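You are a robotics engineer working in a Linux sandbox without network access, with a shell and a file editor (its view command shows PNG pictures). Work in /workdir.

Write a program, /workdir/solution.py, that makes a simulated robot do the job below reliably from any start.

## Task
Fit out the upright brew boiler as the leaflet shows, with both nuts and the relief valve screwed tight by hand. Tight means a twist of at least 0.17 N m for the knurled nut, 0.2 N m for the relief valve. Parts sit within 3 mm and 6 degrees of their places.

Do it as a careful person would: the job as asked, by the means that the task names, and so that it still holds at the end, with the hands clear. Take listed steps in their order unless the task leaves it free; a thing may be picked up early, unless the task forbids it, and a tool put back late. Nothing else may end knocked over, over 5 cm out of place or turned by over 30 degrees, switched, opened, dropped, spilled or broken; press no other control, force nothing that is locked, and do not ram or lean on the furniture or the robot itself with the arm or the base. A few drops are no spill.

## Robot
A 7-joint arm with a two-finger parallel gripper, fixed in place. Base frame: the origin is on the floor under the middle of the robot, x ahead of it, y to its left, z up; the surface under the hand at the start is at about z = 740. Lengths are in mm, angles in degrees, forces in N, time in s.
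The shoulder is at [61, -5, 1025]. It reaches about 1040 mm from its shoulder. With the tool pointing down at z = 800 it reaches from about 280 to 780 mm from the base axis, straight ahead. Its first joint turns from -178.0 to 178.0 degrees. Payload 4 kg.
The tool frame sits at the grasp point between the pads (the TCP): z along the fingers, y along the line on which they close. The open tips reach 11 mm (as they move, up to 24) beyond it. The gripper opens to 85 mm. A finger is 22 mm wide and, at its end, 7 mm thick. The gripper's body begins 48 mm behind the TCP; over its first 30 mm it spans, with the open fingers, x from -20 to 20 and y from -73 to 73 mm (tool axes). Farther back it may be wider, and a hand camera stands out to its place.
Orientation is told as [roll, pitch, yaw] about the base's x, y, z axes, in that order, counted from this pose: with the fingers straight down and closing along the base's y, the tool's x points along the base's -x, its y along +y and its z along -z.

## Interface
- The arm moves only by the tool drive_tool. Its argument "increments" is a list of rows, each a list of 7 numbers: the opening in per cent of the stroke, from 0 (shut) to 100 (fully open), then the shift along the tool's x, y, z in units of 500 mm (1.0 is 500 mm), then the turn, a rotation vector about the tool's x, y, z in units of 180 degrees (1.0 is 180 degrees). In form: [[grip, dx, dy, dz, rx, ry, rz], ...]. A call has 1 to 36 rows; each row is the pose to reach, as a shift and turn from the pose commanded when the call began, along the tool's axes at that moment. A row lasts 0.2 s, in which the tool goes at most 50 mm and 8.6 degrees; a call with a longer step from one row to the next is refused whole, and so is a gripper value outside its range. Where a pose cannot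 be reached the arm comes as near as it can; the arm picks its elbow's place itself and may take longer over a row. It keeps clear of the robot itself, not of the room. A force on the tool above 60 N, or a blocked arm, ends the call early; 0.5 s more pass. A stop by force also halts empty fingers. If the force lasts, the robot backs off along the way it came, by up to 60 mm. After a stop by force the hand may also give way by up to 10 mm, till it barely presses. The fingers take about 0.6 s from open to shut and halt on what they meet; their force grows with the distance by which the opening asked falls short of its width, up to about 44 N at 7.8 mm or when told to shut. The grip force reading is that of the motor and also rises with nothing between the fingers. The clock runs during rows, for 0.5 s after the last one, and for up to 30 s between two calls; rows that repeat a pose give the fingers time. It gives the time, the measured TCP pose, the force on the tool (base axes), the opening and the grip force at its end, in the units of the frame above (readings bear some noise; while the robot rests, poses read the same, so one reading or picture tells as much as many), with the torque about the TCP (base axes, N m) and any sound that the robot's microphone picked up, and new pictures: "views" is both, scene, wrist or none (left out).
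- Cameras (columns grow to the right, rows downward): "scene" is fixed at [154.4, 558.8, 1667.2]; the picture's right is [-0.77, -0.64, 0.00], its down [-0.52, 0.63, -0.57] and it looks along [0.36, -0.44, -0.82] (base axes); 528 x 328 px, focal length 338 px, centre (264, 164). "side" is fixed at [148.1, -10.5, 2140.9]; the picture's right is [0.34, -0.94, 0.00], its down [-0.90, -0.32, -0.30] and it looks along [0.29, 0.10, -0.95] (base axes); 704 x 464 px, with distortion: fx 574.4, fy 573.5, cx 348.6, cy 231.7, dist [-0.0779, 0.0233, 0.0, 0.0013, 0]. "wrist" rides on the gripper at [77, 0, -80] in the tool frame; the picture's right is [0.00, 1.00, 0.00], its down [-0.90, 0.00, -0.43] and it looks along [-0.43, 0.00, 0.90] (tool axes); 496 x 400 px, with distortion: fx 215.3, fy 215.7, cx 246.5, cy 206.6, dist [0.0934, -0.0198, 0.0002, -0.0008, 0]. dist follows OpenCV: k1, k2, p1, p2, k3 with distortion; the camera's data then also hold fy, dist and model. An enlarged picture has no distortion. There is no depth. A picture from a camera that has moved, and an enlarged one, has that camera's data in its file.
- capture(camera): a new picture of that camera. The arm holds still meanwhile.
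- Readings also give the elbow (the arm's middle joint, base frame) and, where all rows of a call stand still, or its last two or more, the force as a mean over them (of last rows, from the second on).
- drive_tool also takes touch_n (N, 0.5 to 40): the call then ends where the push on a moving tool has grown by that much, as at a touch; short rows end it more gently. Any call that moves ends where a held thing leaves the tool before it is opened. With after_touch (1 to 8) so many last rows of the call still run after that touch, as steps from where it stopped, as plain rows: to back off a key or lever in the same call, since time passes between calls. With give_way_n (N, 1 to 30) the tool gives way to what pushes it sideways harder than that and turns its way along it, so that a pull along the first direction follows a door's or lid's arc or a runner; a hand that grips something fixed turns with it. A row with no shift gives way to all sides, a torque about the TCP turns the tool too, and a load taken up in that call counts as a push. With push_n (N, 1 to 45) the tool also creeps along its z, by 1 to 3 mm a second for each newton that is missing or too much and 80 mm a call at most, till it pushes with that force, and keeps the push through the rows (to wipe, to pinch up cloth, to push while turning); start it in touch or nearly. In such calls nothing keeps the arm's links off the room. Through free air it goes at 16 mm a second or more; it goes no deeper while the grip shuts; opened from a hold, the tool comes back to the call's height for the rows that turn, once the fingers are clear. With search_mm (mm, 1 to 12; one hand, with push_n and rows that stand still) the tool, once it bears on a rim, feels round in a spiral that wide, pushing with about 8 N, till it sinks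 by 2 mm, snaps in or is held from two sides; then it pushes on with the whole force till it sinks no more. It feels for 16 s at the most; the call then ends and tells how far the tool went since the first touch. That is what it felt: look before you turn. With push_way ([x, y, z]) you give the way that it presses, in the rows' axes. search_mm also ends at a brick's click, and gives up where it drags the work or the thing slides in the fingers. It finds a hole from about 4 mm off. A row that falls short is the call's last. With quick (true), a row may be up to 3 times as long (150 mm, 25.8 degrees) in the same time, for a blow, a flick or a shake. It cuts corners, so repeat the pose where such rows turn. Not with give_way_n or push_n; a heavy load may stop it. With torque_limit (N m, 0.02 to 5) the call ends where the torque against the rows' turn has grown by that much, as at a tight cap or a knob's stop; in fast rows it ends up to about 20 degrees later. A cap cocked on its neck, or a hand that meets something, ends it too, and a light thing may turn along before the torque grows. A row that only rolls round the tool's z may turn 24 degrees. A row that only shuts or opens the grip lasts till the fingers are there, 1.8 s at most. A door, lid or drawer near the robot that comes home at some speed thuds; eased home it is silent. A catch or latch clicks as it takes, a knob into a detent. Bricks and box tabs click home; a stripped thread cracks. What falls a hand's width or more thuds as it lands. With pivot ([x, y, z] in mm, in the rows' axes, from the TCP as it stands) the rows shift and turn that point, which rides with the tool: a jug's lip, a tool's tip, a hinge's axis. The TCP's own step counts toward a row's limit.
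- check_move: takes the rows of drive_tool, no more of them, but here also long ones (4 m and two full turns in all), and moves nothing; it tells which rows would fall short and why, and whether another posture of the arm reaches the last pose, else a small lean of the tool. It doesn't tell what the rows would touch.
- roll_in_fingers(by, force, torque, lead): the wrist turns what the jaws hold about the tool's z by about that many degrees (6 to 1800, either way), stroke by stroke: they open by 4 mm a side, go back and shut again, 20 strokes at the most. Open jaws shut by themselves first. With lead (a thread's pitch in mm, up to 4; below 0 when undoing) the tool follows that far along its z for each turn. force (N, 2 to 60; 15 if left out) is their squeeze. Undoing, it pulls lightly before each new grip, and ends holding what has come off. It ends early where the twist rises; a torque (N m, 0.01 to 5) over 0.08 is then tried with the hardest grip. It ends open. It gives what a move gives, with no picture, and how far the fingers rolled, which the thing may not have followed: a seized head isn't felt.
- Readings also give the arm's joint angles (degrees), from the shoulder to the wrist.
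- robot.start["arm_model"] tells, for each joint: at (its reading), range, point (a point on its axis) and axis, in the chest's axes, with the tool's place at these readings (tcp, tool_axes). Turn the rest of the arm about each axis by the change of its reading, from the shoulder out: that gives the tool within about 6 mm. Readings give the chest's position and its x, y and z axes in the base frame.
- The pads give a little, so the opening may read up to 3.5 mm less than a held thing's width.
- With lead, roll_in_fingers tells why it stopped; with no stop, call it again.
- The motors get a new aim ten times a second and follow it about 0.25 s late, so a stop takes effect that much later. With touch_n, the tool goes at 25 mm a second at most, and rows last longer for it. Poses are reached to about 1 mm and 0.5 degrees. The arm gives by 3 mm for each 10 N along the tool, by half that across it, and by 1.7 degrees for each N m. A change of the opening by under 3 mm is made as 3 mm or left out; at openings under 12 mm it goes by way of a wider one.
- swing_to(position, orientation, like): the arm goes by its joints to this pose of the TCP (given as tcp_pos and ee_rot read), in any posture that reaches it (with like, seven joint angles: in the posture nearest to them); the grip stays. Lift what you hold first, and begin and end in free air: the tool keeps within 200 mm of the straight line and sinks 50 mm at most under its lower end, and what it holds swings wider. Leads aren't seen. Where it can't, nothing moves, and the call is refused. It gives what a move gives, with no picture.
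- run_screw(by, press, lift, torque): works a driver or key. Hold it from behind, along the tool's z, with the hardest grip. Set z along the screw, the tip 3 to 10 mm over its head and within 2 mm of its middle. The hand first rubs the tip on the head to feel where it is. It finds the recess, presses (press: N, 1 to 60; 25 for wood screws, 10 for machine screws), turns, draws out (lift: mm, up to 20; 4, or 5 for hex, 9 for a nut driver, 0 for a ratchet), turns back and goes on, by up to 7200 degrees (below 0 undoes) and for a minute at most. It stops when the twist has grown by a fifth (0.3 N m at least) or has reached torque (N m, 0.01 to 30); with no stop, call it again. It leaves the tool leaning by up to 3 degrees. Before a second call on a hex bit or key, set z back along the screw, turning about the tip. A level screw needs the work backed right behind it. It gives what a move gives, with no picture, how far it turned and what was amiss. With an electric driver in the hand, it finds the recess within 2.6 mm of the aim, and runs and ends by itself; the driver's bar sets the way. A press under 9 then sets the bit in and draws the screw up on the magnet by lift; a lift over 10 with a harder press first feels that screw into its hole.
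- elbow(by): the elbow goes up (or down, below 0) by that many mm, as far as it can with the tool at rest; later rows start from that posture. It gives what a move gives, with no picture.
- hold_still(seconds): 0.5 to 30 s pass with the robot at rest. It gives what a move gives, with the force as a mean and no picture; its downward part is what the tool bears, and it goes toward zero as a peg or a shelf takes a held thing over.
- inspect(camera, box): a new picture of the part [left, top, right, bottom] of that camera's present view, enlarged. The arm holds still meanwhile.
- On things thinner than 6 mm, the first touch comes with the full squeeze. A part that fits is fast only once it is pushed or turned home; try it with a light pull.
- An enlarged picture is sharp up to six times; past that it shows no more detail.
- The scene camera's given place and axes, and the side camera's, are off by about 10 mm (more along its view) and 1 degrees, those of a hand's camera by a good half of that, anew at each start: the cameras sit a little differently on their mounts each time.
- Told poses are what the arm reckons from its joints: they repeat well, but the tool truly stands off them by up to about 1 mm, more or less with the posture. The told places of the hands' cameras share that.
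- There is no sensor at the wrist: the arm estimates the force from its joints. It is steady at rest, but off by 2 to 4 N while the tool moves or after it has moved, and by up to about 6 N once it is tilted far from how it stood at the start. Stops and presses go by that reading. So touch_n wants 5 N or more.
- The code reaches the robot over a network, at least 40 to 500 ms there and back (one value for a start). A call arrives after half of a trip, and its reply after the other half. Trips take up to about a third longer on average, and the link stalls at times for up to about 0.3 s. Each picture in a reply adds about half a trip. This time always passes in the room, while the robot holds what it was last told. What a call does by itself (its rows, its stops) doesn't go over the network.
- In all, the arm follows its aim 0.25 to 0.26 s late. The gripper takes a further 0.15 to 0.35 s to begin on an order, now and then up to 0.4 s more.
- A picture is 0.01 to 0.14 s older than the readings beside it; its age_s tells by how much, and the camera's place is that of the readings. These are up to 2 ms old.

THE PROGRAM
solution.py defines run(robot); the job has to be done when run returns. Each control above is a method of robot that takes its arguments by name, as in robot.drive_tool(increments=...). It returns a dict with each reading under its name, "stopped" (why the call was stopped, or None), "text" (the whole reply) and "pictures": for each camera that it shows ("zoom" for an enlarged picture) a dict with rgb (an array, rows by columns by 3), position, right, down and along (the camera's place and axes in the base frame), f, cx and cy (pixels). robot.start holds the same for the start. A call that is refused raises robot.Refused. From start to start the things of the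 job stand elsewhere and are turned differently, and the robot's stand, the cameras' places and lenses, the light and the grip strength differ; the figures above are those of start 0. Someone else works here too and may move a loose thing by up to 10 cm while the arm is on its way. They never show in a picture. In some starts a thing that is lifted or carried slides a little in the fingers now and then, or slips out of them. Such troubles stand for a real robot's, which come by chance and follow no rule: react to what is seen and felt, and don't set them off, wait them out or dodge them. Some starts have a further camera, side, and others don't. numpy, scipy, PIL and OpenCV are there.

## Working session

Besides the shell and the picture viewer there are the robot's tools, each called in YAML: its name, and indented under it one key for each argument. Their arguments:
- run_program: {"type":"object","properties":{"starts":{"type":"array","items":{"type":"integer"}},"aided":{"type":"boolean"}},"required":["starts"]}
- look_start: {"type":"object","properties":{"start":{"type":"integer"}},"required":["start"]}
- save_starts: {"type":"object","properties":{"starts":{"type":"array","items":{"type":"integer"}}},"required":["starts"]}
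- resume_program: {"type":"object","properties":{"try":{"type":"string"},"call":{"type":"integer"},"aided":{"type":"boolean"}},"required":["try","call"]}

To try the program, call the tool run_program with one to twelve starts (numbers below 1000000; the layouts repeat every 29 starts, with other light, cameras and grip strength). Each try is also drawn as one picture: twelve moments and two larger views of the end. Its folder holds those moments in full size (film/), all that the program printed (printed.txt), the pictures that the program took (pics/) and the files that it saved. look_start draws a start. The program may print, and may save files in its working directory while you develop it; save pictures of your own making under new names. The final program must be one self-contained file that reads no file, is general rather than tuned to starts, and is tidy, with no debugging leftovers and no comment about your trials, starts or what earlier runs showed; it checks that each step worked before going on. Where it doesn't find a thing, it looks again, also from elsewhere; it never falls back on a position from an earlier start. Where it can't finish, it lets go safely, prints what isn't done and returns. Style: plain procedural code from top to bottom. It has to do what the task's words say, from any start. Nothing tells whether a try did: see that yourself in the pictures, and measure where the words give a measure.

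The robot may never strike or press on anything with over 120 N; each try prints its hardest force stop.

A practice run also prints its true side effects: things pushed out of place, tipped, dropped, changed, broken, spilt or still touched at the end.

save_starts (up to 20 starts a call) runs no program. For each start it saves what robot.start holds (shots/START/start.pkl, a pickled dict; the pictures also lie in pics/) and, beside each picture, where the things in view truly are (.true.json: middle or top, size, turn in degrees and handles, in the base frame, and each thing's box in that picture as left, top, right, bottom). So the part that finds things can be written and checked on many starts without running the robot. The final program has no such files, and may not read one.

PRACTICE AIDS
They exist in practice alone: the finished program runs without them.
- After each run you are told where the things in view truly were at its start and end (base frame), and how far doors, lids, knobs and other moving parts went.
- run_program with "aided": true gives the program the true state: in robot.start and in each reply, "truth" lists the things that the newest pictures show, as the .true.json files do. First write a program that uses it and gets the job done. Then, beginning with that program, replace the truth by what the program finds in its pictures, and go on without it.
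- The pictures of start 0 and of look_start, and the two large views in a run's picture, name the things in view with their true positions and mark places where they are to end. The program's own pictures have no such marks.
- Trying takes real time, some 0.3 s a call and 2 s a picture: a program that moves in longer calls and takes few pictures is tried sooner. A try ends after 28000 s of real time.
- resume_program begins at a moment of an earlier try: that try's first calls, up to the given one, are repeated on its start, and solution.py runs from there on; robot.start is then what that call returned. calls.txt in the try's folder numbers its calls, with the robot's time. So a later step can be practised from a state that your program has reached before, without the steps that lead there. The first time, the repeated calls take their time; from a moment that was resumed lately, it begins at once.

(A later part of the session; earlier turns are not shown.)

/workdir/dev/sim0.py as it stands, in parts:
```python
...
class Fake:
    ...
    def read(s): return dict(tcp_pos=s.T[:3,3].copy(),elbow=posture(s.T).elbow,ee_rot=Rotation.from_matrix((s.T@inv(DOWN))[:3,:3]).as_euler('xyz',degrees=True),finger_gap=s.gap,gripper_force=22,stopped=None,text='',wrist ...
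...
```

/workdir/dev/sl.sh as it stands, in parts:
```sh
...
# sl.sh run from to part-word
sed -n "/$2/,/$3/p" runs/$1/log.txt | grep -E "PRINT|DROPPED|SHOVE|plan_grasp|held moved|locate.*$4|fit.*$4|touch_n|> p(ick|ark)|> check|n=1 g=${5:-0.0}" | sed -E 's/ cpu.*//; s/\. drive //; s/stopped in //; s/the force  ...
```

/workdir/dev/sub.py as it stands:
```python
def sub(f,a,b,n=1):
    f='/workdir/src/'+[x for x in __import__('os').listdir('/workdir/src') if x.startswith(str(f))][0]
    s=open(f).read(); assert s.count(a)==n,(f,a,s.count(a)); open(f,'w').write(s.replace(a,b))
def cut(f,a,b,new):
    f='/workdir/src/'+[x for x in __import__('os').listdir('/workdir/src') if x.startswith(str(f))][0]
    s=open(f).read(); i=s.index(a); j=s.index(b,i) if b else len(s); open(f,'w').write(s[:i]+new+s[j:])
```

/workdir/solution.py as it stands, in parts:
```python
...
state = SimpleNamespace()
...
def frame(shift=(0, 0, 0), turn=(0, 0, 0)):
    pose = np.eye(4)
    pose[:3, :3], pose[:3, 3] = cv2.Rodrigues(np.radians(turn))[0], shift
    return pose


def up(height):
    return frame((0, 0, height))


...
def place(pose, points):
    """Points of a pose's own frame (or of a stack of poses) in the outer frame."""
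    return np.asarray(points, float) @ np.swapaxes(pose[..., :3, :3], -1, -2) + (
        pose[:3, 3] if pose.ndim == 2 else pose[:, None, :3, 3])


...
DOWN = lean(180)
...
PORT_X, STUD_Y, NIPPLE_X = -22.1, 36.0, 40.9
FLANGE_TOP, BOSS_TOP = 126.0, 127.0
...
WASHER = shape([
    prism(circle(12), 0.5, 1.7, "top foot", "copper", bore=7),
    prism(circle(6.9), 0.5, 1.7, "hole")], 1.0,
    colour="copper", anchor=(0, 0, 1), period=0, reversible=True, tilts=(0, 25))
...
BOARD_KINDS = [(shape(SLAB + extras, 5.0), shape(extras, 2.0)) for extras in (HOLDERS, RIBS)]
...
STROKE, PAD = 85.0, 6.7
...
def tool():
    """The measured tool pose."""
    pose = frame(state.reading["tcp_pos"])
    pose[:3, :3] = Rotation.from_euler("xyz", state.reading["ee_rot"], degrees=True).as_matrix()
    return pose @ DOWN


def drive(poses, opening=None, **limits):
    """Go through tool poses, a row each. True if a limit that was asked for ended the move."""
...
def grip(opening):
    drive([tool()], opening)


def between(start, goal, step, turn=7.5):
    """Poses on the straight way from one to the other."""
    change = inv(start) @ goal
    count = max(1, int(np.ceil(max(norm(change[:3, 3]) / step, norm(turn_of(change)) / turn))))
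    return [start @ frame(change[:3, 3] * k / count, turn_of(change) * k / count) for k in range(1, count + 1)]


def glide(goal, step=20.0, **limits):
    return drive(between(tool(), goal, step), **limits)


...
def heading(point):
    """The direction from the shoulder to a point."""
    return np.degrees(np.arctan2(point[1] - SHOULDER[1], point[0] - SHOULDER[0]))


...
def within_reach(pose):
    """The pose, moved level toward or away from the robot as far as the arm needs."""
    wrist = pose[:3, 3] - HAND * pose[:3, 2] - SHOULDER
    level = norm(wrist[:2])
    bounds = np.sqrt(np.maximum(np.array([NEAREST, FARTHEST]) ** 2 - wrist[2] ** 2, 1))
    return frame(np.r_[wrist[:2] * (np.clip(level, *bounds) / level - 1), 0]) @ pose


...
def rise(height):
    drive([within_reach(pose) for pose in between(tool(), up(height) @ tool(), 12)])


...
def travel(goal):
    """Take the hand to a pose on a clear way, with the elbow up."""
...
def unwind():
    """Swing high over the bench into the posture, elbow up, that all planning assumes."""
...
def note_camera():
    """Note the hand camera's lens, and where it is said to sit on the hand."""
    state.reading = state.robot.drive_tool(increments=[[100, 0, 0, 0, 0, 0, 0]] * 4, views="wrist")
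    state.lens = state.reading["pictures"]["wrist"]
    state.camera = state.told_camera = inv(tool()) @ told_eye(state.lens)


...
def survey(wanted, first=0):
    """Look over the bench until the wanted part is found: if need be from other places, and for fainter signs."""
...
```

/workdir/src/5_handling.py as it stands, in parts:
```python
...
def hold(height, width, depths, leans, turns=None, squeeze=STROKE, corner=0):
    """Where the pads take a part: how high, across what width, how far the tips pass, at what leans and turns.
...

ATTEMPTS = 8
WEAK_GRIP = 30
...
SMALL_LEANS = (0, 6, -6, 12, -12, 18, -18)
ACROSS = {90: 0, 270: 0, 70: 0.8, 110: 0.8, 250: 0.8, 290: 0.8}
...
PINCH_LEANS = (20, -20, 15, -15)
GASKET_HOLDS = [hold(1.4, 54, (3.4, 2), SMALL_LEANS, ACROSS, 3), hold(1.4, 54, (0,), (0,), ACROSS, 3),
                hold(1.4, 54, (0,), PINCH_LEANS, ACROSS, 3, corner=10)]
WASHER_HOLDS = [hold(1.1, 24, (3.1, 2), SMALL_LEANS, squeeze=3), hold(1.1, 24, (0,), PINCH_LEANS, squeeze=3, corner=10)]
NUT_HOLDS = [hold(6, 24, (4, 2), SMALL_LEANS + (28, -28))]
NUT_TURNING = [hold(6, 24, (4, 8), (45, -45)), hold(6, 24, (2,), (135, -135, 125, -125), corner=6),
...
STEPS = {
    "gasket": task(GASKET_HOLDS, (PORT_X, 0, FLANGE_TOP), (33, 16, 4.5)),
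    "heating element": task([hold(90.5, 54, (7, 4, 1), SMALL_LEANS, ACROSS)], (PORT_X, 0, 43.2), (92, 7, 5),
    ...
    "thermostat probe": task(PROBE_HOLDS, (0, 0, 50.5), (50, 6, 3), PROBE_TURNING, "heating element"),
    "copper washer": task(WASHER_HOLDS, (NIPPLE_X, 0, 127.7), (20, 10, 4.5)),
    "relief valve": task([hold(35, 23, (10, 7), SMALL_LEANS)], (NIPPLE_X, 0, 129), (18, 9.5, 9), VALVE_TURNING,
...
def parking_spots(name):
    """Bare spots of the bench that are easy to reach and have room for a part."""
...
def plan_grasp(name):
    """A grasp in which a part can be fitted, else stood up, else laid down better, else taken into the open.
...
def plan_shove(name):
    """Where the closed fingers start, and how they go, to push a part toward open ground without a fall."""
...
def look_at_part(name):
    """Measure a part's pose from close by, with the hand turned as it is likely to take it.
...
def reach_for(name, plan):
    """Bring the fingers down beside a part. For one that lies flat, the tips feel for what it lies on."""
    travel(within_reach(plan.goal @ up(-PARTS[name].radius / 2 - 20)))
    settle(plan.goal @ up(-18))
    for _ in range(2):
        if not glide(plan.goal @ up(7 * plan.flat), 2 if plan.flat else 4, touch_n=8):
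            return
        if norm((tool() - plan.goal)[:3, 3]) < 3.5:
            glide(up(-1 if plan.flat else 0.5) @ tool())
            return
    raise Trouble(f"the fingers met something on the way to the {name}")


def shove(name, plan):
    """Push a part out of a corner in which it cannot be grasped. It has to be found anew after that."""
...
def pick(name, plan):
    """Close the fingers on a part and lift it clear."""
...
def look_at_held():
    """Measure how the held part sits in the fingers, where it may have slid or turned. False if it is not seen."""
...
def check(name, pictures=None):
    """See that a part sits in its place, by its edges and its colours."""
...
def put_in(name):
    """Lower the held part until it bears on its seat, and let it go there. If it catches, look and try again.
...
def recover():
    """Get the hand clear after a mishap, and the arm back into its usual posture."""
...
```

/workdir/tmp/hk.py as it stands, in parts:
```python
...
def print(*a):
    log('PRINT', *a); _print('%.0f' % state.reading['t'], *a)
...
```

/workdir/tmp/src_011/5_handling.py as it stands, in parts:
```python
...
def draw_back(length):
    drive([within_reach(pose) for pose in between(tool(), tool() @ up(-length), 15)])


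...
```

```bash
cd /workdir; for s in 47 48 62; do echo == $s; grep -B7 "PRINT Trouble" runs/032_start$s/log.txt | grep -E "drive|PRINT|pick|put_in|park" | sed -E 's/ T \[[^]]*\]//; s/ q \[[^]]*\]//; s/ +/ /g; s/stopped in//; s/\. drive//' | cut -c1-190; done
```

```text
== 47
 385.9 #140  n=2 g=36.0 -> [507.9, 508.3, 784.8] [-0.1, 0.1, -78.1] gap 36.5 F [-0.3, -0.8, -0.5] 
 386.9 #141  n=2 g=36.0 -> [506.6, 508.7, 783.5] [-0.1, 0.1, -77.6] gap 36.5 F [0.4, -1.7, 0.4] 
 387.9 #142  n=5 g=36.0 {'touch_n': 8} -> [506.9, 508.1, 765.5] [0.3, -0.2, -78.0] gap 36.5 F [-0.5, -0.6, 0.8] 
 389.6 #143  n=1 g=0.0 -> [506.7, 508.0, 765.4] [0.3, -0.2, -78.0] gap 24.8 F [-0.6, -0.9, 0.9] 
 390.8 #144  n=3 g=0.0 -> [506.7, 508.4, 800.2] [0.2, -0.3, -78.0] gap 24.8 F [1.0, -0.7, -2.1] 
 392.0 #144 > put_in second nut
 392.0 #145  n=22 g=0.0 -> [519.7, 405.2, 859.4] [-1.0, -3.2, -120.1] gap 0.0 F [0.6, 0.3, -0.8]  row 6: the held thing left the tool; the commanded pose is now the measured one 
 393.9 #145 PRINT Trouble with the second nut: the part left the fingers.
 796.9 #294  n=5 g=35.0 -> [393.9, -0.7, 802.5] [0.0, -3.6, 30.7] gap 34.7 F [0.2, -0.7, 0.7] 
 799.8 #296  n=5 g=35.0 -> [394.0, -0.7, 802.4] [0.1, -3.6, 30.7] gap 34.7 F [-0.1, -1.1, 0.1] 
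 801.4 #297  n=3 g=35.0 -> [394.5, -0.5, 785.6] [0.1, -3.6, 30.7] gap 34.7 F [-0.4, 0.0, 0.5] 
 802.6 #298  n=5 g=35.0 {'touch_n': 8} -> [396.3, 0.2, 768.2] [0.0, -3.6, 31.1] gap 34.7 F [0.4, -1.7, 1.7] 
 804.3 #299  n=1 g=0.0 -> [396.1, 0.3, 768.1] [0.0, -3.6, 31.1] gap 22.7 F [0.2, -1.9, 1.7] 
 805.7 #300  n=3 g=0.0 -> [396.5, 0.5, 803.0] [0.0, -3.6, 31.1] gap 0.0 F [-0.2, -0.2, -0.9]  row 3: the held thing left the tool; the commanded pose is now the measured one 
 807.2 #300 PRINT Trouble with the relief valve: the part left the fingers.
 898.0 #350  n=3 g=35.0 -> [495.6, -364.5, 823.4] [0.1, -0.2, -128.5] gap 35.2 F [-0.3, -0.5, 1.4] 
 899.2 #351  n=3 g=35.0 -> [495.7, -363.8, 806.7] [-0.4, 0.2, -128.5] gap 35.2 F [-1.4, -2.0, 1.6] 
 900.5 #352  n=5 g=35.0 {'touch_n': 8} -> [496.4, -363.5, 789.2] [0.2, -0.2, -128.5] gap 35.2 F [-1.8, -1.4, 1.5] 
 902.1 #353  n=1 g=0.0 -> [496.3, -363.6, 789.6] [0.3, -0.2, -128.5] gap 22.7 F [-1.9, -1.4, 1.5] 
 903.5 #354  n=3 g=0.0 -> [496.2, -363.7, 824.8] [0.2, -0.2, -128.5] gap 22.7 F [-1.5, 0.3, -1.7] 
 904.7 #354 > put_in relief valve
 904.7 #355  n=25 g=0.0 -> [525.8, -327.5, 894.8] [0.0, 0.0, -141.4] gap 0.0 F [-0.9, -1.4, -0.1]  row 4: the held thing left the tool; the commanded pose is now the measured one 
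 906.5 #355 PRINT Trouble with the relief valve: the part left the fingers.
== 48
 122.4 #62  n=4 g=66.0 -> [559.1, 21.3, 862.0] [0.0, -5.7, -110.4] gap 66.0 F [3.0, 0.1, -1.5] 
 123.9 #63  n=2 g=66.0 -> [557.8, 21.7, 861.3] [0.1, -6.2, -110.4] gap 66.0 F [2.7, 0.4, -1.8] 
 125.1 #64  n=5 g=66.0 {'touch_n': 8} -> [556.8, 19.6, 843.5] [0.1, -6.1, -110.5] gap 66.0 F [0.8, 0.6, 0.5] 
 126.9 #65  n=1 g=0.0 -> [557.2, 19.6, 843.8] [0.0, -6.0, -110.4] gap 54.0 F [1.0, 0.2, 0.2] 
 128.9 #66  n=3 g=0.0 -> [556.9, 18.7, 879.0] [0.0, -5.9, -110.4] gap 54.0 F [2.0, -0.8, -4.6] 
 130.3 #66 > put_in heating element
 130.3 #67  n=34 g=0.0 -> [605.8, 76.6, 1027.8] [2.1, -3.5, 171.5] gap 0.0 F [2.1, -0.1, -2.1]  row 18: the held thing left the tool; the commanded pose is now the measured one 
 134.8 #67 PRINT Trouble with the heating element: the part left the fingers.
 190.2 #96  n=4 g=44.5 -> [681.2, -14.0, 822.1] [-26.0, -5.3, 135.5] gap 45.1 F [1.5, 0.0, -0.8] 
 192.5 #97  n=4 g=44.5 -> [688.3, -0.3, 792.7] [-26.1, -6.0, 135.6] gap 45.1 F [1.0, 1.1, -2.6] 
 194.1 #98  n=2 g=44.5 -> [690.2, -0.7, 792.3] [-26.0, -5.4, 135.6] gap 45.1 F [-0.1, 1.0, -2.5] 
 195.2 #99  n=2 g=44.5 -> [688.3, -0.2, 792.0] [-26.0, -5.4, 135.6] gap 45.1 F [0.4, 0.9, -2.3] 
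 196.4 #100  n=5 g=44.5 {'touch_n': 8} -> [693.5, 6.1, 776.0] [-25.7, -5.9, 135.5] gap 45.1 F [0.6, 1.5, -1.1] 
 198.2 #101  n=1 g=0.0 -> [693.4, 5.9, 776.0] [-25.7, -6.0, 135.5] gap 31.6 F [0.8, 1.6, -0.9] 
 200.2 #102  n=3 g=0.0 -> [693.6, 5.6, 811.9] [-25.7, -5.9, 135.5] gap 0.0 F [-0.3, 0.4, -2.4]  row 3: the held thing left the tool; the commanded pose is now the measured one 
 201.8 #102 PRINT Trouble with the heating element: the part left the fingers.
 257.9 #131 > pick heating element
 257.9 #132  n=1 g=39.5 -> [670.7, -55.7, 886.5] [-32.3, -5.0, 150.9] gap 39.6 F [0.3, 0.7, -2.2] 
 261.1 #133  n=4 g=39.5 -> [687.5, -14.4, 819.6] [-34.7, -8.4, 150.9] gap 39.6 F [0.5, -0.3, -3.0] 
 262.7 #134  n=4 g=39.5 -> [693.5, 3.3, 791.4] [-34.3, -8.6, 150.7] gap 39.6 F [1.3, 2.1, -2.2] 
 264.2 #135  n=5 g=39.5 {'touch_n': 8} -> [696.4, 13.9, 776.9] [-34.7, -8.4, 151.3] gap 39.6 F [1.0, 0.6, -1.5] 
 266.0 #136  n=1 g=0.0 -> [695.9, 13.3, 776.7] [-34.6, -8.4, 151.3] gap 31.9 F [-0.2, -0.7, -1.5] 
 267.4 #137  n=3 g=0.0 -> [696.1, 13.5, 812.6] [-34.7, -8.4, 151.3] gap 0.0 F [0.5, 0.3, -3.3]  row 3: the held thing left the tool; the commanded pose is now the measured one 
 268.9 #137 PRINT Trouble with the heating element: the part left the fingers.
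== 62
 150.8 #79 < plan_grasp first nut parking None slant 0 goal [437.7 327.6 765.8] spare 12 flat 0 cpu 0.2
 150.8 #79 > pick first nut
 150.8 #80  n=1 g=36.0 -> [438.3, 327.0, 844.9] [0.0, 0.3, 114.0] gap 36.0 F [0.5, -1.0, -0.6] 
 152.9 #81  n=3 g=36.0 -> [437.5, 327.7, 792.7] [0.0, -0.2, 113.2] gap 36.0 F [0.4, -0.7, 0.2] 
 154.3 #82  n=2 g=36.0 -> [438.0, 327.9, 783.9] [0.0, -0.2, 113.2] gap 36.0 F [0.5, -0.6, 0.3] 
 155.4 #83  n=5 g=36.0 {'touch_n': 8} -> [438.2, 327.5, 765.4] [-0.3, 0.2, 113.2] gap 36.0 F [0.0, -1.2, -0.4] 
 157.1 #84  n=1 g=0.0 -> [437.8, 327.3, 765.7] [-0.3, 0.2, 113.2] gap 0.0 F [-0.1, -1.0, -0.5] 
 158.5 #84 PRINT Trouble with the first nut: the fingers did not close on the first nut.
 467.3 #170 > pick second nut
 467.3 #171  n=1 g=36.0 -> [600.7, 391.9, 853.4] [-0.1, 0.1, -73.0] gap 36.5 F [-0.2, -0.7, 0.5] 
 469.6 #172  n=3 g=36.0 -> [599.5, 392.0, 800.0] [-0.3, 0.0, -68.1] gap 36.5 F [0.1, -0.9, 0.7] 
 470.9 #173  n=2 g=36.0 -> [599.8, 392.2, 792.5] [0.5, -0.1, -68.1] gap 36.5 F [-0.2, -0.8, 0.0] 
 472.1 #174  n=5 g=36.0 {'touch_n': 8} -> [599.8, 391.8, 772.6] [-0.3, 0.0, -68.1] gap 36.5 F [0.3, 0.0, -0.4] 
 473.8 #175  n=1 g=0.0 -> [599.8, 392.1, 773.2] [-0.3, 0.0, -68.1] gap 24.8 F [0.6, 0.0, -0.2] 
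 475.1 #176  n=3 g=0.0 -> [599.9, 392.0, 809.1] [-0.2, 0.0, -68.1] gap 21.1 F [0.1, -0.5, 0.0] 
 476.5 #176 PRINT Trouble with the second nut: the part left the fingers.
 530.9 #205  n=3 g=36.0 -> [597.6, 391.2, 800.3] [0.3, 0.0, 86.0] gap 35.5 F [-0.3, -0.4, -0.2] 
 532.2 #206  n=2 g=36.0 -> [598.2, 391.5, 791.7] [-0.2, 0.0, 85.4] gap 35.5 F [-0.5, 0.7, -0.2] 
 533.4 #207  n=5 g=36.0 {'touch_n': 8} -> [598.6, 391.4, 774.5] [-0.3, 0.0, 85.5] gap 35.5 F [-0.3, 0.6, -0.2] 
 535.1 #208  n=1 g=0.0 -> [598.5, 391.2, 774.7] [0.2, -0.2, 85.5] gap 24.8 F [-0.1, 0.3, 0.2] 
 536.4 #209  n=3 g=0.0 -> [598.1, 391.4, 809.6] [0.2, -0.2, 85.4] gap 24.8 F [-0.4, 0.5, 0.7] 
 537.8 #209 > put_in second nut
 537.8 #210  n=12 g=0.0 -> [532.2, 281.2, 898.1] [4.2, 0.2, 116.3] gap 0.0 F [-0.3, -0.9, 0.2]  row 6: the held thing left the tool; the commanded pose is now the measured one 
 539.4 #210 PRINT Trouble with the second nut: the part left the fingers.
 912.5 #339  n=3 g=35.0 -> [520.5, -56.9, 811.4] [-0.2, 0.5, 143.3] gap 34.7 F [-0.4, -1.4, -0.2] 
 913.9 #340  n=3 g=35.0 -> [520.3, -57.1, 796.1] [-0.2, 0.5, 143.4] gap 34.7 F [0.3, -0.3, 0.4] 
 915.2 #341  n=2 g=35.0 -> [521.2, -57.5, 794.9] [0.3, 0.5, 142.9] gap 34.7 F [0.7, -0.1, 1.0] 
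 916.3 #342  n=2 g=35.0 -> [520.7, -56.6, 796.2] [-0.2, 0.0, 142.9] gap 34.7 F [0.7, 0.4, 1.3] 
 917.5 #343  n=5 g=35.0 {'touch_n': 8} -> [519.5, -57.2, 776.1] [-0.2, 0.5, 143.4] gap 34.7 F [-0.2, 0.0, 1.4] 
 919.2 #344  n=1 g=0.0 -> [520.0, -57.4, 777.4] [-0.1, 0.5, 143.4] gap 22.7 F [0.4, -0.6, 3.1] 
 920.5 #345  n=3 g=0.0 -> [520.1, -57.6, 811.9] [-0.2, 0.5, 143.4] gap 0.0 F [-0.4, -1.0, 1.2]  row 3: the held thing left the tool; the commanded pose is now the measured one 
 922.1 #345 PRINT Trouble with the relief valve: the part left the fingers.
```

```bash
cd /workdir; ls dev; cat dev/e5.py; for f in dev/e2.py dev/e3.py dev/e4.py; do echo "--- $f"; cat $f; done | head -150; cat dev/build.sh
```

```text
b1.py
b2.py
b3.py
b4.py
b5.py
b6.py
b7.py
b8.py
build.sh
c1.py
c2.py
c3.py
c4.py
c5.py
c6.py
colours.py
d1.py
d2.py
d3.py
e1.py
e2.py
e3.py
e4.py
e5.py
e6.py
e7.py
ev.py
f1.py
f2.py
f3.py
f4.py
f5.py
fit0.py
g1.py
h.py
h1.py
hook_collect.py
hook_log.py
lg.sh
lib0.py
lib1.py
m0.py
mont.py
p1.py
q3.py
q5.py
r1.py
reach.py
rl.sh
sim0.py
sim1.py
sl.sh
sub.py
t1.py
t2.py
t3.py
t4.py
t5.py
tl.sh
tw.py
v1.py
v2.py
v3.py
v4.py
v5.py
v6.py
v7.py
v8.py

GUARD = 2200; ATTEMPTS = 6
DROPS = {'gasket': (110, 10), 'thermostat probe': (130, 12), 'copper washer': (110, 10), 'first nut': (110, 25), 'relief valve': (110, 10)}
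_put_in = put_in; RNG = []
def put_in(name):
    if name not in DROPS: return _put_in(name)
    if not RNG: RNG.append(np.random.default_rng(int(abs(state.camera[0, 3]) * 1e4)))
    (h, tilt), u = DROPS.pop(name), RNG[0].uniform(0.2, 1.6)
    here = tool()[:3, 3]; b = state.things['boiler'][1][:3, 3]
    way = here - b; way[2] = 0; where = b + way / norm(way) * (95 + u * 60); where[2] = TABLE
    g = frame(where + (0, 0, h), (0, 0, heading(where) + 270)) @ DOWN @ lean(tilt)
    while min(clearance(g, 40, surroundings()), load_clearance(g, surroundings())) < 8: g = up(10) @ g
    travel(within_reach(g)); state.held = None; grip(state.width + 25); log('DROPPED', name, g[:3, 3])
    state.robot.hold_still(seconds=1); raise Trouble('FORCED DROP')
def tighten(name): pass
_check = check
def check(name, pictures=None):
    if not STEPS[name].thread: _check(name, pictures)
--- dev/e2.py
def run(robot):
    setup(robot)
    T=S.truth
    def go(p,R,yaw):
        p0,Ra=pose()
        w=np.linalg.norm(Rot.from_matrix(Ra.T@R).as_rotvec(degrees=True))
        if p0[2]<960: move([p0[0],p0[1],960])
        move([p[0],p[1],max(p[2],960)],R)
        move(p,R,hold=2)
    def visit(name,t,half,views):
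        for yaw,d,tilt,*sh in views:
            p,R=look_pose(t,yaw,d,tilt)
            if sh: p=p+sh[0]
            go(p,R,yaw)
            print(name,yaw,np.round(p,1),S.r['tcp_pos'],S.r['ee_rot'],S.r['joint angles'],S.r['t'])
            zoom(name,t,half)
    b=np.array(T['upright brew boiler'][0]['centre']); b[2]=870
    swing([400,-20,950],rz(-40)@R0,like_for([400,-20],-40))
    for g in (100,80,65,45,30,17):
        move(pose()[0],grip=g,hold=4); zoom('pads',pose()[0]+[0,0,-5],max(g*.85/2+20,40))
    move([400,-20,1000],grip=100,hold=3)
    visit('boiler',b,90,[(-40,180,0),(-40,300,0),(-40,240,0,[80,-70,0]),(-40,240,0,[-60,80,0]),(-40,240,0,[-70,-60,0]),(-100,200,0),(-100,220,-25),(-100,260,25),(-170,200,0),(-240,200,0),(-240,220,0,[-70,0,0]),(-300,200,0),(-300,220,-25)])
    visit('gasket',T['flange gasket'][0]['centre'],65,[(-290,180,0),(-200,180,0),(-110,180,0),(-60,190,-25),(-60,200,25)])
    visit('washer',T['copper washer'][0]['centre'],30,[(-60,160,0),(-130,160,0),(-60,170,-25)])
    visit('board2',[509,267,748],150,[(-60,330,0),(-130,330,0)])
    visit('nut',[445,203,758],30,[(-130,160,0),(-50,160,0),(-50,170,-25)])
    e=np.array(T['coiled heating element'][0]['centre']); 
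    visit('element',e+[0,0,30],70,[(-60,190,0),(-130,190,0),(-200,190,0),(-280,190,0)])
    visit('element',e+[0,0,10],75,[(-280,230,-35)])
    visit('probe',np.array(T['thermostat probe'][0]['centre'])+[0,0,15],45,[(-290,190,0),(-200,190,0),(-110,200,0),(-110,200,-25)])
    visit('board1',[540,-250,770],160,[(-60,340,0),(-130,340,0)])
    visit('valve',T['relief valve'][0]['centre'],45,[(-130,210,0),(-60,210,0),(-60,210,-20),(-200,210,0)])
    save()
--- dev/e3.py
def tip(g): return float(np.interp(g,[0,14.5,25.1,38.3,55.1,68.3,85.1],[24.1,24.2,23.8,22.6,19.95,16.9,11]))
def st(tag):
    r=S.r; print(tag,r['t'],r['tcp_pos'],r['ee_rot'],'F',r['force'],'T',r['wrist_torque'],'gap',r['finger_gap'],r['gripper_force'],r['stopped'],[l for l in r['text'].split('\n') if not any(l.startswith(k) for k in('t:','tcp_pos','ee_rot','force','mean force','wrist_t','finger_gap','gripper_f','joint','elbow','chest'))])
def tr(name):
    print('   truth',[(t['centre'],t['yaw'],t['tilt'],t['foot_top_z']) for t in S.truth[name]])
def exact(p,R):
    move(p,R,hold=1)
    for i in range(3):
        if np.linalg.norm(pose()[0]-p)<.25: break
        move(p,R,hold=1)
def over(p,yaw,z=980):
    p0,Ra=pose(); move([p0[0],p0[1],z]); R=rz(yaw)@R0
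    y0=S.r['ee_rot'][2]
    move([p[0],p[1],z],R); return R
def pick(name,p,yaw,width,zt,squeeze,z=930):
    R=over(p,yaw,z); move(pose()[0],grip=(width+14)/.85,hold=2)
    q=np.array([p[0],p[1],zt+tip(width)]); exact(q+[0,0,15],R); exact(q,R); st('at '+name)
    move(q,R,grip=max(0,(width-squeeze)/.85),hold=3); st('shut'); move(q+[0,0,60],R,step=15); st('lift'); zoom('held '+name,pose()[0]+[0,0,-18],max(width*.9,25)); tr(name)
    return R
def run(robot):
    setup(robot)
    B=np.array([587.64,161.75]); by=20.82
    def on(x,y,z): return np.r_[B+(rz(by)@[x,y,0])[:2],z]
    swing([500,300,980],rz(0)@R0,like_for([500,300],0))
    pick('flange gasket',[573.3,465.8],12.94,54,754.5,3)
    R=over(on(-22,0,0),by-90); q=on(-22,0,866+.5+tip(54))
    exact(q+[0,0,35],R); zoom('gasket over',q,60); st('over')
    move(q,R,step=3,touch_n=6); st('down'); move(pose()[0],grip=66/.85,hold=3); move(q+[0,0,70],R); zoom('gasket on',q-[0,0,20],60); tr('flange gasket')
    pick('coiled heating element',[606.84,-188.95],30.44-90,54,827,54,z=990)
    R=over(on(-22,0,0),by-90,1020); q=on(-22,0,868.5+1+tip(54))
    exact(q+[0,0,100],R); st('over'); move(q+[0,0,35],R,step=5,touch_n=6); st('in'); exact(q+[0,0,35],R); zoom('el over',q,60)
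    move(q-[0,0,3],R,step=3,touch_n=6); st('down'); move(pose()[0],grip=66/.85,hold=3); move(q+[0,0,70],R); zoom('el on',q-[0,0,10],60); tr('coiled heating element')
    for n,s in (([350.5,418],1),([392.8,314],-1)):
        pick('knurled nut',n,-60,24.5,742,25)
        R=over(on(-22,36*s,0),by-90,960); q=on(-22,36*s,893+2+tip(25))
        exact(q+[0,0,8],R); zoom('nut over',q-[0,0,20],30); st('over')
        move(q-[0,0,10],R,step=2,touch_n=5); st('touch'); zoom('nut touch',q-[0,0,20],30); tr('knurled nut')
        for k in range(6):
            note(robot.roll_in_fingers(by=720,force=15,torque=.3,lead=1.0)); st('roll'); zoom('nut roll',q-[0,0,20],30); tr('knurled nut')
            if k==0: print(S.r['text'])
            if pose()[0][2]<q[2]-22 or 'twist' in S.r['text']: break
    save()
--- dev/e4.py

def vy(w):
    t = state.robot.capture(camera='wrist').get('truth') or []
    return [x['yaw'] for x in t if (w in x['name'] or 'boiler' in x['name']) and x['centre'][2] > 800]
def tighten(name):
    thread, sp = STEPS[name].thread, state.things[name][1]; seat = sp[:3, 3]; w = name.split()[-1]; R = state.robot
    def at(h, yaw, width=thread.width):
        tips = seat + (0, 0, h)
        return leaned_to_reach(frame(tips, (0, 0, yaw)) @ DOWN @ up(-tip_reach(width)), tips + (0, 0, 4), 10)
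    start = at(thread.tips, heading(seat) + 270)
    grip(thread.width + 9)
    travel(within_reach(start @ up(-25))); settle(start); print('placed', vy(w), 'seat yaw', yaw_of(sp))
    total = 0
    for k in range(6):
        settle(start); grip(thread.width - 3); r = screw(0.07); total += r[0]
        print(r, vy(w))
        if r[1] and total > (2100 if w == 'nut' else 1390): break
    def nip(h, rate, n):
        p = at(h, heading(seat) + 270); settle(p); grip(0); g = state.reading['gripper_force'], state.reading['finger_gap']
        drive([tool() @ spin(rate * k) for k in range(1, n + 1)]); T = state.reading['wrist_torque'][2]; grip(thread.width + 9)
        print('nip', h, rate, n, g, T, vy(w))
    nip(thread.tips, 2, 12); nip(thread.tips, 2, 12); nip(thread.tips, 8, 6); nip(thread.tips, 8, 6)
    h = 2 if w == 'nut' else 25
    nip(h, 8, 6); nip(h, 8, 6); nip(h, 20, 4); nip(h, 20, 4)
    if w == 'valve':
        y = heading(seat) + 230; y += wrap(yaw_of(sp) - y, 60); grip(38)
        for a, b in ((2, 0), (2, 4), (6, 4), (10, 4)):
            p = at(10, y - a, 25); settle(p); grip(0); g = state.reading['gripper_force'], state.reading['finger_gap'], state.reading['ee_rot'][2], vy(w)
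            drive([tool() @ spin(b * k / 3) for k in range(1, 4)]); T = state.reading['wrist_torque'][2], state.reading['finger_gap']; grip(38)
            print('hex', a, b, g, T, vy(w))
    draw_back(50)
def _run(robot):
    vars(state).update(robot=robot, reading=robot.start, calibrated=False, cast=None, opening=STROKE, held=None, width=0, things={}, fitted={})
    unwind(); note_camera()
    for name in ('gasket', 'heating element', 'first nut', 'copper washer', 'relief valve'): install(name)
#!/bin/bash
# build.sh [out] [hook]
cd /workdir; out=${1:-solution.py}; cat src/*.py $2 > $out
```

```bash
cd /workdir; grep -E "PRINT" runs/032_start63/log.txt | head -3; for d in runs/029_* runs/030_* runs/031_*; do echo == $d; awk '/< plan_grasp/ {pl=$0} /> pick/ {if (pl ~ /flat 1/) {print pl; on=1; next} else on=0} on && /touch_n|n=1 g=(21|51)|n=3 g=(21|51)|PRINT/ {print} on && /put_in|PRINT/ {on=0}' $d/log.txt | sed -E 's/ cpu.*//; s/\. drive //; s/stopped in //; s/the force on the tool changed.*/TOUCH/; s/the held thing left.*/LEFT/; s/ T \[[^]]*\]//; s/ q \[[^]]*\]//; s/ +/ /g; s/\{.touch_n.: ([0-9]+)\}/t\1/; s/\.0([],])/\1/g; s/Trouble with the //; s/^ ?[0-9.]+ //' | cut -c1-140; done | head -120
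```

```text
 180.3 #86 PRINT Trouble with the first nut: the part left the fingers.
 819.9 #256 PRINT Trouble with the copper washer: stopped in row 1: the held thing left the tool; the commanded pose is now the measured one.
1032.1 #358 PRINT Trouble with the copper washer: the part left the fingers.
== runs/029_start0
#116 < plan_grasp gasket parking None slant 0 goal [ 505.6 -276. 761.6] spare 7 flat 1
#120 n=13 g=61.0 t8 -> [505.7, -276.3, 758.6] [0, 0, 56.9] gap 61.2 F [1.2, -1.3, 0.9] row 13: TOUCH
#122 n=1 g=51.0 -> [506.1, -276.4, 760.4] [0, 0, 56.9] gap 53.9 F [0.6, -1, 6.2] 
#123 n=3 g=51.0 -> [505.8, -275.1, 792.9] [-0.1, 0, 56.9] gap 53.9 F [-0.4, 0.9, -1.3] 
#819 < plan_grasp copper washer parking None slant 15 goal [ 476.3 -299.6 766.7] spare 7 flat 1
#823 n=13 g=31.0 t8 -> [475.3, -299.9, 765.6] [0.2, -15.1, 156.4] gap 30.8 F [-1, 0.5, 3.2] row 13: TOUCH
#825 n=1 g=21.0 -> [476.4, -300, 766.3] [0.1, -15, 156.4] gap 23.5 F [-2.2, 1.4, 6.7] 
#826 n=3 g=21.0 -> [476.1, -300, 800] [0.1, -14.9, 156.4] gap 23.5 F [-1.1, -0.1, 0.9] 
== runs/029_start12
#86 < plan_grasp gasket parking None slant 0 goal [ 412.7 -408.8 761.6] spare 7 flat 1
#90 n=13 g=61.0 t8 -> [413.3, -409.5, 758.2] [-0.1, 0.1, 53] gap 61.2 F [-1.7, 3.2, 6.4] 
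#91 n=1 g=51.0 -> [413.4, -410, 760.2] [-0.1, 0.1, 53] gap 54.0 F [-2.2, 3.3, 7.5] 
#92 n=3 g=51.0 -> [412.7, -408.5, 789.6] [-0.1, 0.1, 53] gap 54.0 F [-1.1, 1.7, 1.2] 
== runs/029_start3
#89 < plan_grasp gasket parking None slant 0 goal [ 444. -324.4 761.6] spare 7 flat 1
#93 n=13 g=61.0 t8 -> [443.7, -325.5, 758.3] [-0.1, -0.3, -145.2] gap 62.0 F [-1.1, 0.3, 8.7] 
#94 n=1 g=51.0 -> [444.3, -325.5, 759.9] [-0.1, -0.1, -145.1] gap 54.0 F [-0.6, 0.4, 9] 
#95 n=3 g=51.0 -> [443.8, -324.6, 789.8] [-0.1, -0.2, -145.1] gap 54.0 F [0.7, 2, -0.1] 
#436 < plan_grasp copper washer parking None slant 15 goal [686.7 368.7 782.7] spare 7 flat 1
#441 n=13 g=31.0 t8 -> [687.2, 369.7, 776.7] [0.2, -15.4, 79.8] gap 30.8 F [-1, -0.6, 3.4] 
#442 n=1 g=21.0 -> [685.3, 370.8, 777.5] [0.6, -15, 80.1] gap 23.7 F [-4.9, -1.6, 3.5] 
#443 n=3 g=21.0 -> [686.5, 370.4, 810.6] [0.2, -15, 80] gap 23.7 F [-1.8, 0.8, -0.5] 
== runs/029_start6
#83 < plan_grasp gasket parking None slant 0 goal [ 540.8 -138.8 761.6] spare 7 flat 1
#87 n=13 g=61.0 t8 -> [541.4, -139.2, 758.5] [0.1, -0.1, -106.8] gap 61.6 F [-1.8, -0.4, 7.7] 
#88 n=1 g=51.0 -> [541.9, -138.9, 760.3] [0.1, 0, -106.7] gap 54.0 F [-2.4, -0.9, 11.1] 
#89 n=3 g=51.0 -> [540.8, -139.2, 789.9] [0.2, 0, -106.7] gap 54.0 F [-1.1, 0.1, -0.6] 
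#442 < plan_grasp copper washer parking None slant 15 goal [514. -22.5 766.7] spare 7 flat 1
#446 n=13 g=31.0 t8 -> [513.8, -22, 765.5] [0, -14.6, 120.8] gap 30.8 F [-0.4, -0.4, 0.3] row 13: TOUCH
#448 n=1 g=21.0 -> [514.5, -21.8, 766] [-0.1, -14.9, 120.8] gap 23.6 F [0.1, 0.3, 4.2] 
#449 n=3 g=21.0 -> [513.6, -22.2, 799.3] [-0.1, -14.9, 120.8] gap 23.6 F [-1.9, -0.5, 0.3] 
== runs/030_start0
== runs/030_start11
#75 < plan_grasp gasket parking None slant 0 goal [689.2 211.1 761.6] spare 7 flat 1
#79 n=13 g=61.0 t8 -> [690.1, 211.1, 758.9] [0, -0.3, -71.5] gap 61.6 F [-2.2, -1.1, 3.2] row 13: TOUCH
#81 n=1 g=51.0 -> [690.1, 211.1, 760.6] [0, -0.1, -71.4] gap 54.0 F [-3.5, -1.7, 7.3] 
#82 n=3 g=51.0 -> [688.9, 211.1, 792.4] [0.1, -0.2, -71.4] gap 54.0 F [-3.6, -0.5, -0.1] 
#229 < plan_grasp copper washer parking None slant 15 goal [662.1 196.4 766.7] spare 7 flat 1
#233 n=13 g=31.0 t8 -> [661.9, 196, 765.6] [-0.1, 15, 81.4] gap 30.8 F [-0.5, -0.8, 1.7] row 13: TOUCH
#235 n=1 g=21.0 -> [662.3, 196.6, 766.3] [0.1, 15.1, 81.6] gap 23.6 F [-1.5, 0.6, 3.7] 
#236 n=3 g=21.0 -> [661.5, 196.2, 799.3] [0.1, 15.1, 81.6] gap 23.6 F [-0.4, -1.8, -0.1] 
== runs/030_start12
#178 < plan_grasp gasket parking None slant 0 goal [564.7 215.7 769.6] spare 7 flat 1
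#182 n=13 g=61.0 t8 -> [565.5, 215.8, 765.7] [0.4, 0.1, -65.4] gap 61.6 F [-1.8, 1.2, 5] 
#183 n=1 g=51.0 -> [567.9, 216.8, 767.4] [0.8, 0.1, -65.4] gap 52.4 F [-0.2, 1.7, 9.2] 
#184 n=3 g=51.0 -> [565, 216.2, 797.9] [0, 0.2, -65.4] gap 51.6 F [-0.5, 0.8, 0.6] 
#184 PRINT gasket: the part left the fingers.
== runs/030_start14
#640 < plan_grasp copper washer parking None slant 15 goal [655.9 216.3 766.7] spare 7 flat 1
#646 n=13 g=31.0 t8 -> [656.5, 216.5, 767.3] [0.3, 15.3, 133.4] gap 30.7 F [-0.5, 1.1, 1] row 13: TOUCH
#648 n=1 g=21.0 -> [655.9, 217.5, 767.9] [0.2, 15.2, 133.4] gap 23.5 F [0.7, 1, 3] 
#649 n=3 g=21.0 -> [655.8, 216.8, 800.8] [0.2, 15.2, 133.5] gap 23.5 F [0.7, 0.6, 0] 
== runs/030_start3
#77 < plan_grasp gasket parking None slant 15 goal [585.3 335.3 770.8] spare 7 flat 1
#81 n=13 g=61.0 t8 -> [581.8, 334.5, 783.8] [14.8, 0.6, -75] gap 60.8 F [0, -0.4, 1.6] row 6: TOUCH
#82 n=11 g=61.0 t8 -> [582.1, 334.8, 784.1] [14.9, 0.8, -75.2] gap 60.8 F [0, 0.1, 1.6] row 4: TOUCH
#82 PRINT gasket: the fingers met something on the way to the gasket.
#111 < plan_grasp gasket parking None slant 15 goal [585.4 335.3 771. ] spare 7 flat 1
#115 n=13 g=61.0 t8 -> [583.1, 334.6, 784.1] [15.4, 0.7, -75] gap 60.8 F [-0.4, 0.9, 2.2] row 6: TOUCH
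#116 n=11 g=61.0 t8 -> [583.3, 334.2, 784.3] [15.2, 1, -75.2] gap 60.8 F [0, 0.8, 3.4] row 4: TOUCH
#116 PRINT gasket: the fingers met something on the way to the gasket.
#145 < plan_grasp gasket parking None slant 15 goal [585.2 335.4 770.8] spare 7 flat 1
#149 n=13 g=61.0 t8 -> [583, 334.1, 784.3] [15.1, 0.9, -74.8] gap 60.8 F [-0.8, 1.1, 2.5] row 6: TOUCH
#150 n=11 g=61.0 t8 -> [582.3, 333.7, 783.6] [15.1, 0.5, -74.9] gap 60.8 F [0.4, 0.4, 2.7] row 4: TOUCH
#150 PRINT gasket: the fingers met something on the way to the gasket.
#179 < plan_grasp gasket parking None slant 15 goal [585.2 335.2 770.8] spare 7 flat 1
#185 n=13 g=61.0 t8 -> [582.1, 334.2, 784.4] [15.2, 1, -75.2] gap 60.8 F [-0.9, 0.5, 1.7] row 5: TOUCH
#186 n=11 g=61.0 t8 -> [582.3, 333.7, 784.3] [15.2, 0.9, -75.3] gap 60.8 F [0.2, 1.1, 1.6] row 5: TOUCH
#186 PRINT gasket: the fingers met something on the way to the gasket.
== runs/030_start6
#75 < plan_grasp gasket parking None slant 0 goal [612.2 135.9 761.6] spare 7 flat 1
#79 n=13 g=61.0 t8 -> [612.6, 135.8, 758.5] [0.1, 0.2, -79] gap 61.2 F [-0.9, -1.2, 1.3] row 13: TOUCH
#81 n=1 g=51.0 -> [612.5, 136.7, 760.5] [0, 0, -78.5] gap 54.0 F [-1.4, -1, 6.5] 
#82 n=3 g=51.0 -> [612, 136.4, 792.9] [0.1, 0, -78.5] gap 54.0 F [0.1, -1.2, -0.1] 
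#284 < plan_grasp copper washer parking None slant 15 goal [660.3 139.8 766.7] spare 7 flat 1
#288 n=13 g=31.0 t8 -> [660.2, 139.1, 765.7] [-0.1, 15.1, 64.2] gap 31.2 F [-0.5, -0.8, 0.5] row 13: TOUCH
#290 n=1 g=21.0 -> [661.5, 139.9, 767.9] [-0.1, 15.1, 64.2] gap 21.6 F [-1.3, -2.2, 1.6] row 1: LEFT
#290 PRINT copper washer: row 1: LEFT
#319 < plan_grasp copper washer parking None slant 15 goal [655.6 142.5 766.7] spare 7 flat 1
#324 n=13 g=31.0 t8 -> [655.2, 142.8, 765.4] [0, -14.7, -148.1] gap 31.2 F [-1.4, 0, 1.3] row 13: TOUCH
#326 n=1 g=21.0 -> [655.9, 143, 766] [0.1, -14.4, -148] gap 23.6 F [-0.8, 0.3, 4] 
#327 n=3 g=21.0 -> [654.5, 143.4, 799] [0, -14.6, -148] gap 23.6 F [-1, -0.3, 1.2] 
== runs/031_start0
#604 < plan_grasp copper washer parking None slant 15 goal [611.7 322.9 766.7] spare 7 flat 1
#608 n=13 g=31.0 t8 -> [612.5, 322.9, 765.4] [0.2, 14.6, 109.4] gap 31.2 F [-1.2, -0.4, 7] 
#609 n=1 g=21.0 -> [612.7, 322.8, 765.7] [-0.1, 14.6, 109.1] gap 23.5 F [0, -0.8, 8.3] 
#610 n=3 g=21.0 -> [611.7, 321.8, 794.7] [0.4, 14.8, 109.2] gap 23.5 F [-1.3, 0.2, -0.1] 
== runs/031_start1
#76 < plan_grasp gasket parking None slant 5 goal [615.7 308.7 770.7] spare 7 flat 1
#80 n=13 g=61.0 t8 -> [616.7, 308.4, 765.6] [2.4, -4.9, -61.9] gap 61.6 F [-2.1, -2.3, 5] 
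#81 n=1 g=51.0 -> [618.6, 309.9, 768.2] [2.6, -5, -61.9] gap 52.8 F [-0.2, 0.5, 5.5] 
#82 n=3 g=51.0 -> [616.9, 308.5, 798.8] [2.2, -5.1, -61.9] gap 52.8 F [-1.7, -0.8, -0.3] 
#454 < plan_grasp copper washer parking None slant 15 goal [626.6 282.3 766.7] spare 7 flat 1
#458 n=13 g=31.0 t8 -> [627.1, 282.1, 765.3] [-0.1, 14.7, 123.8] gap 31.6 F [-2, 0.9, 9.3] 
#459 n=1 g=21.0 -> [628.6, 282, 766] [0.1, 14.9, 123.6] gap 23.6 F [-1.7, 1.5, 9.1] 
#460 n=3 g=21.0 -> [627.7, 280.1, 795] [0.3, 14.9, 123.6] gap 23.6 F [1.1, -1, -0.2] 
#488 < plan_grasp copper washer parking None slant 15 goal [682.5 256.2 766.7] spare 7 flat 1
#492 n=13 g=31.0 t8 -> [683.9, 256.5, 765.4] [-0.1, -14.6, -58.3] gap 31.2 F [-2.6, -1.2, 8.5] 
#493 n=1 g=21.0 -> [684.4, 255.8, 766.2] [0.1, -14.7, -58.7] gap 24.0 F [-1.8, -1.9, 8.8] 
#494 n=3 g=21.0 -> [683.6, 254.6, 795.4] [-0.1, -14.7, -58.7] gap 24.0 F [-1, -0.8, -2.6] 
#522 < plan_grasp copper washer parking None slant 20 goal [681. 234.5 766.9] spare 7 flat 1
#526 n=13 g=31.0 t8 -> [681.8, 234.4, 765.8] [0, 19.9, 98.7] gap 30.8 F [0, -1.1, 1.1] row 13: TOUCH
#528 n=1 g=21.0 -> [681.9, 235, 766.4] [-0.1, 20, 98.8] gap 23.6 F [1.1, -1.7, 3.5] 
#529 n=3 g=21.0 -> [681.7, 234, 798.9] [0.2, 20.1, 98.9] gap 23.6 F [0.6, -1.1, 1.8] 
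== runs/031_start12
#78 < plan_grasp gasket parking None slant 16 goal [563.6 247.5 775.1] spare 7 flat 1
#82 n=13 g=61.0 t8 -> [563.9, 248.1, 773.8] [10.1, 12.8, -53.4] gap 60.8 F [-1.9, 1.2, 2] row 13: TOUCH
#84 n=1 g=51.0 -> [563.9, 246.8, 774.6] [9.9, 12.7, -53.5] gap 51.2 F [-1.9, 0.3, 6.6] 
#84 PRINT gasket: the fingers did not close on the gasket.
#111 < plan_grasp gasket parking None slant 15 goal [570. 242. 771.5] spare 7 flat 1
#115 n=13 g=61.0 t8 -> [570.6, 241.4, 768.2] [0.1, -14.8, -94.4] gap 61.2 F [-2.4, 2.6, 6.7] 
#116 n=1 g=51.0 -> [570.6, 242, 769.8] [0.1, -14.5, -94.4] gap 54.0 F [-3, 1.6, 9.4] 
#117 n=3 g=51.0 -> [570, 240.8, 799.8] [0.1, -14.7, -94.5] gap 54.0 F [0, 1.6, 1.1] 
== runs/031_start14
#412 < plan_grasp copper washer parking None slant 15 goal [652.8 274.2 774.7] spare 7 flat 1
#416 n=13 g=31.0 t8 -> [652.5, 274.6, 775.2] [0, 14.9, 94.1] gap 30.5 F [-1.4, 0.3, 1.6] row 13: TOUCH
#418 n=1 g=21.0 -> [653.2, 275.3, 775.4] [0, 14.9, 93.7] gap 23.5 F [-1.4, 0.5, 3.9] 
#419 n=3 g=21.0 -> [652.6, 275.1, 808.7] [0.1, 15, 93.8] gap 23.5 F [-0.8, 0.8, -1.2] 
== runs/031_start2
```

```bash
cd /workdir; cp -r src tmp/src_bak_0330; cat > tmp/ed.py <<'EOF'
exec(open('/workdir/dev/sub.py').read())
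sub(5, 'ATTEMPTS = 8', 'ATTEMPTS = 12')
sub(5, '''GASKET_HOLDS = [hold(1.4, 54, (3.4, 2), SMALL_LEANS, ACROSS, 3), hold(1.4, 54, (0,), (0,), ACROSS, 3),
                hold(1.4, 54, (0,), PINCH_LEANS, ACROSS, 3, corner=10)]
WASHER_HOLDS = [hold(1.1, 24, (3.1, 2), SMALL_LEANS, squeeze=3), hold(1.1, 24, (0,), PINCH_LEANS, squeeze=3, corner=10)]
''', '''GASKET_HOLDS = [hold(1.4, 54, (4.6, 3.4, 2), SMALL_LEANS, ACROSS, 3), hold(1.4, 54, (0,), (0,), ACROSS, 3),
                hold(1.4, 54, (0,), PINCH_LEANS, ACROSS, 3, corner=9)]
WASHER_HOLDS = [hold(1.1, 24, (4.6, 3.1, 2), SMALL_LEANS, squeeze=3),
                hold(1.1, 24, (0,), PINCH_LEANS, squeeze=3, corner=8.5)]
''')
sub(5, '(PORT_X, 0, FLANGE_TOP), (33, 16, 4.5))', '(PORT_X, 0, FLANGE_TOP), (33, 16, 5.5))')
sub(5, '(NIPPLE_X, 0, 127.7), (20, 10, 4.5))', '(NIPPLE_X, 0, 127.7), (20, 10, 5))')
sub(5, '''    for _ in range(2):
        if not glide(plan.goal @ up(7 * plan.flat), 2 if plan.flat else 4, touch_n=8):
            return
''', '''    onward = between(plan.goal, up(-7) @ plan.goal, 2) if plan.flat else []
    for _ in range(2):
        if not drive(between(tool(), plan.goal, 2 if plan.flat else 4) + onward, touch_n=8):
            return
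''')
EOF
python3 tmp/ed.py; sed -n '/^def reach_for/,/^def shove/p' src/5_handling.py
cat > dev/e8.py <<'EOF'

GUARD = 1000
def _run(robot):
    vars(state).update(robot=robot, reading=robot.start, calibrated=False, cast=None, opening=STROKE, held=None,
                       load=None, width=0, parking=None, things={}, fitted={}, tried=[], misses=0, caught=set())
    unwind(); note_camera()
    name = 'copper washer'; survey(name); rng = np.random.default_rng(1); res = []
    for k in range(9):
        try:
            state.tried = []; state.misses = 0
            look_at_part(name); plan = plan_grasp(name)
            if plan is None: shove(name, plan_shove(name)); survey(name); res.append('shove'); continue
            pick(name, plan); rise(30); look_at_held(); res.append('ok')
            if k == 0:
                put_in(name); check(name); del state.fitted[name]; res.append('placed')
                look = plan_grasp(name); pick(name, look); rise(40)
            boards = [w for n, (m, w) in state.things.items() if m is BOARD_KINDS[1][0]]
            spot = place(boards[0], (rng.uniform(-10, 50), rng.uniform(-60, -20), 8)) if k % 2 == 0 else parking_spots(name)[k % 3]
            g = frame(spot + (0, 0, 45), (0, 0, heading(spot) + 270)) @ DOWN
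            travel(within_reach(g)); state.held = None; grip(40); draw_back(50)
            state.things[name] = WASHER, frame((*spot[:2], 748 if k % 2 == 0 else 740))
        except Trouble as t:
            print('T', t); res.append('FAIL'); recover(); survey(name)
    print(res)
EOF
cat dev/hook_log.py dev/e8.py > tmp/hk.py; dev/build.sh solution.py tmp/hk.py; python3 -c "import ast;ast.parse(open('solution.py').read())"
```

```text
def reach_for(name, plan):
    """Bring the fingers down beside a part. For one that lies flat, the tips feel for what it lies on."""
    travel(within_reach(plan.goal @ up(-PARTS[name].radius / 2 - 20)))
    settle(plan.goal @ up(-18))
    onward = between(plan.goal, up(-7) @ plan.goal, 2) if plan.flat else []
    for _ in range(2):
        if not drive(between(tool(), plan.goal, 2 if plan.flat else 4) + onward, touch_n=8):
            return
        if norm((tool() - plan.goal)[:3, 3]) < 3.5:
            glide(up(-1 if plan.flat else 0.5) @ tool())
            return
    raise Trouble(f"the fingers met something on the way to the {name}")


def shove(name, plan):
```

```bash
cd /workdir; cat > tmp/ed.py <<'EOF'
exec(open('/workdir/dev/sub.py').read())
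sub(5, 'if norm((tool() - plan.goal)[:3, 3]) < 3.5:', 'if (inv(plan.goal) @ tool())[2, 3] > -3.5:')
EOF
python3 tmp/ed.py; dev/build.sh solution.py tmp/hk.py
```

```text
(no output)
```

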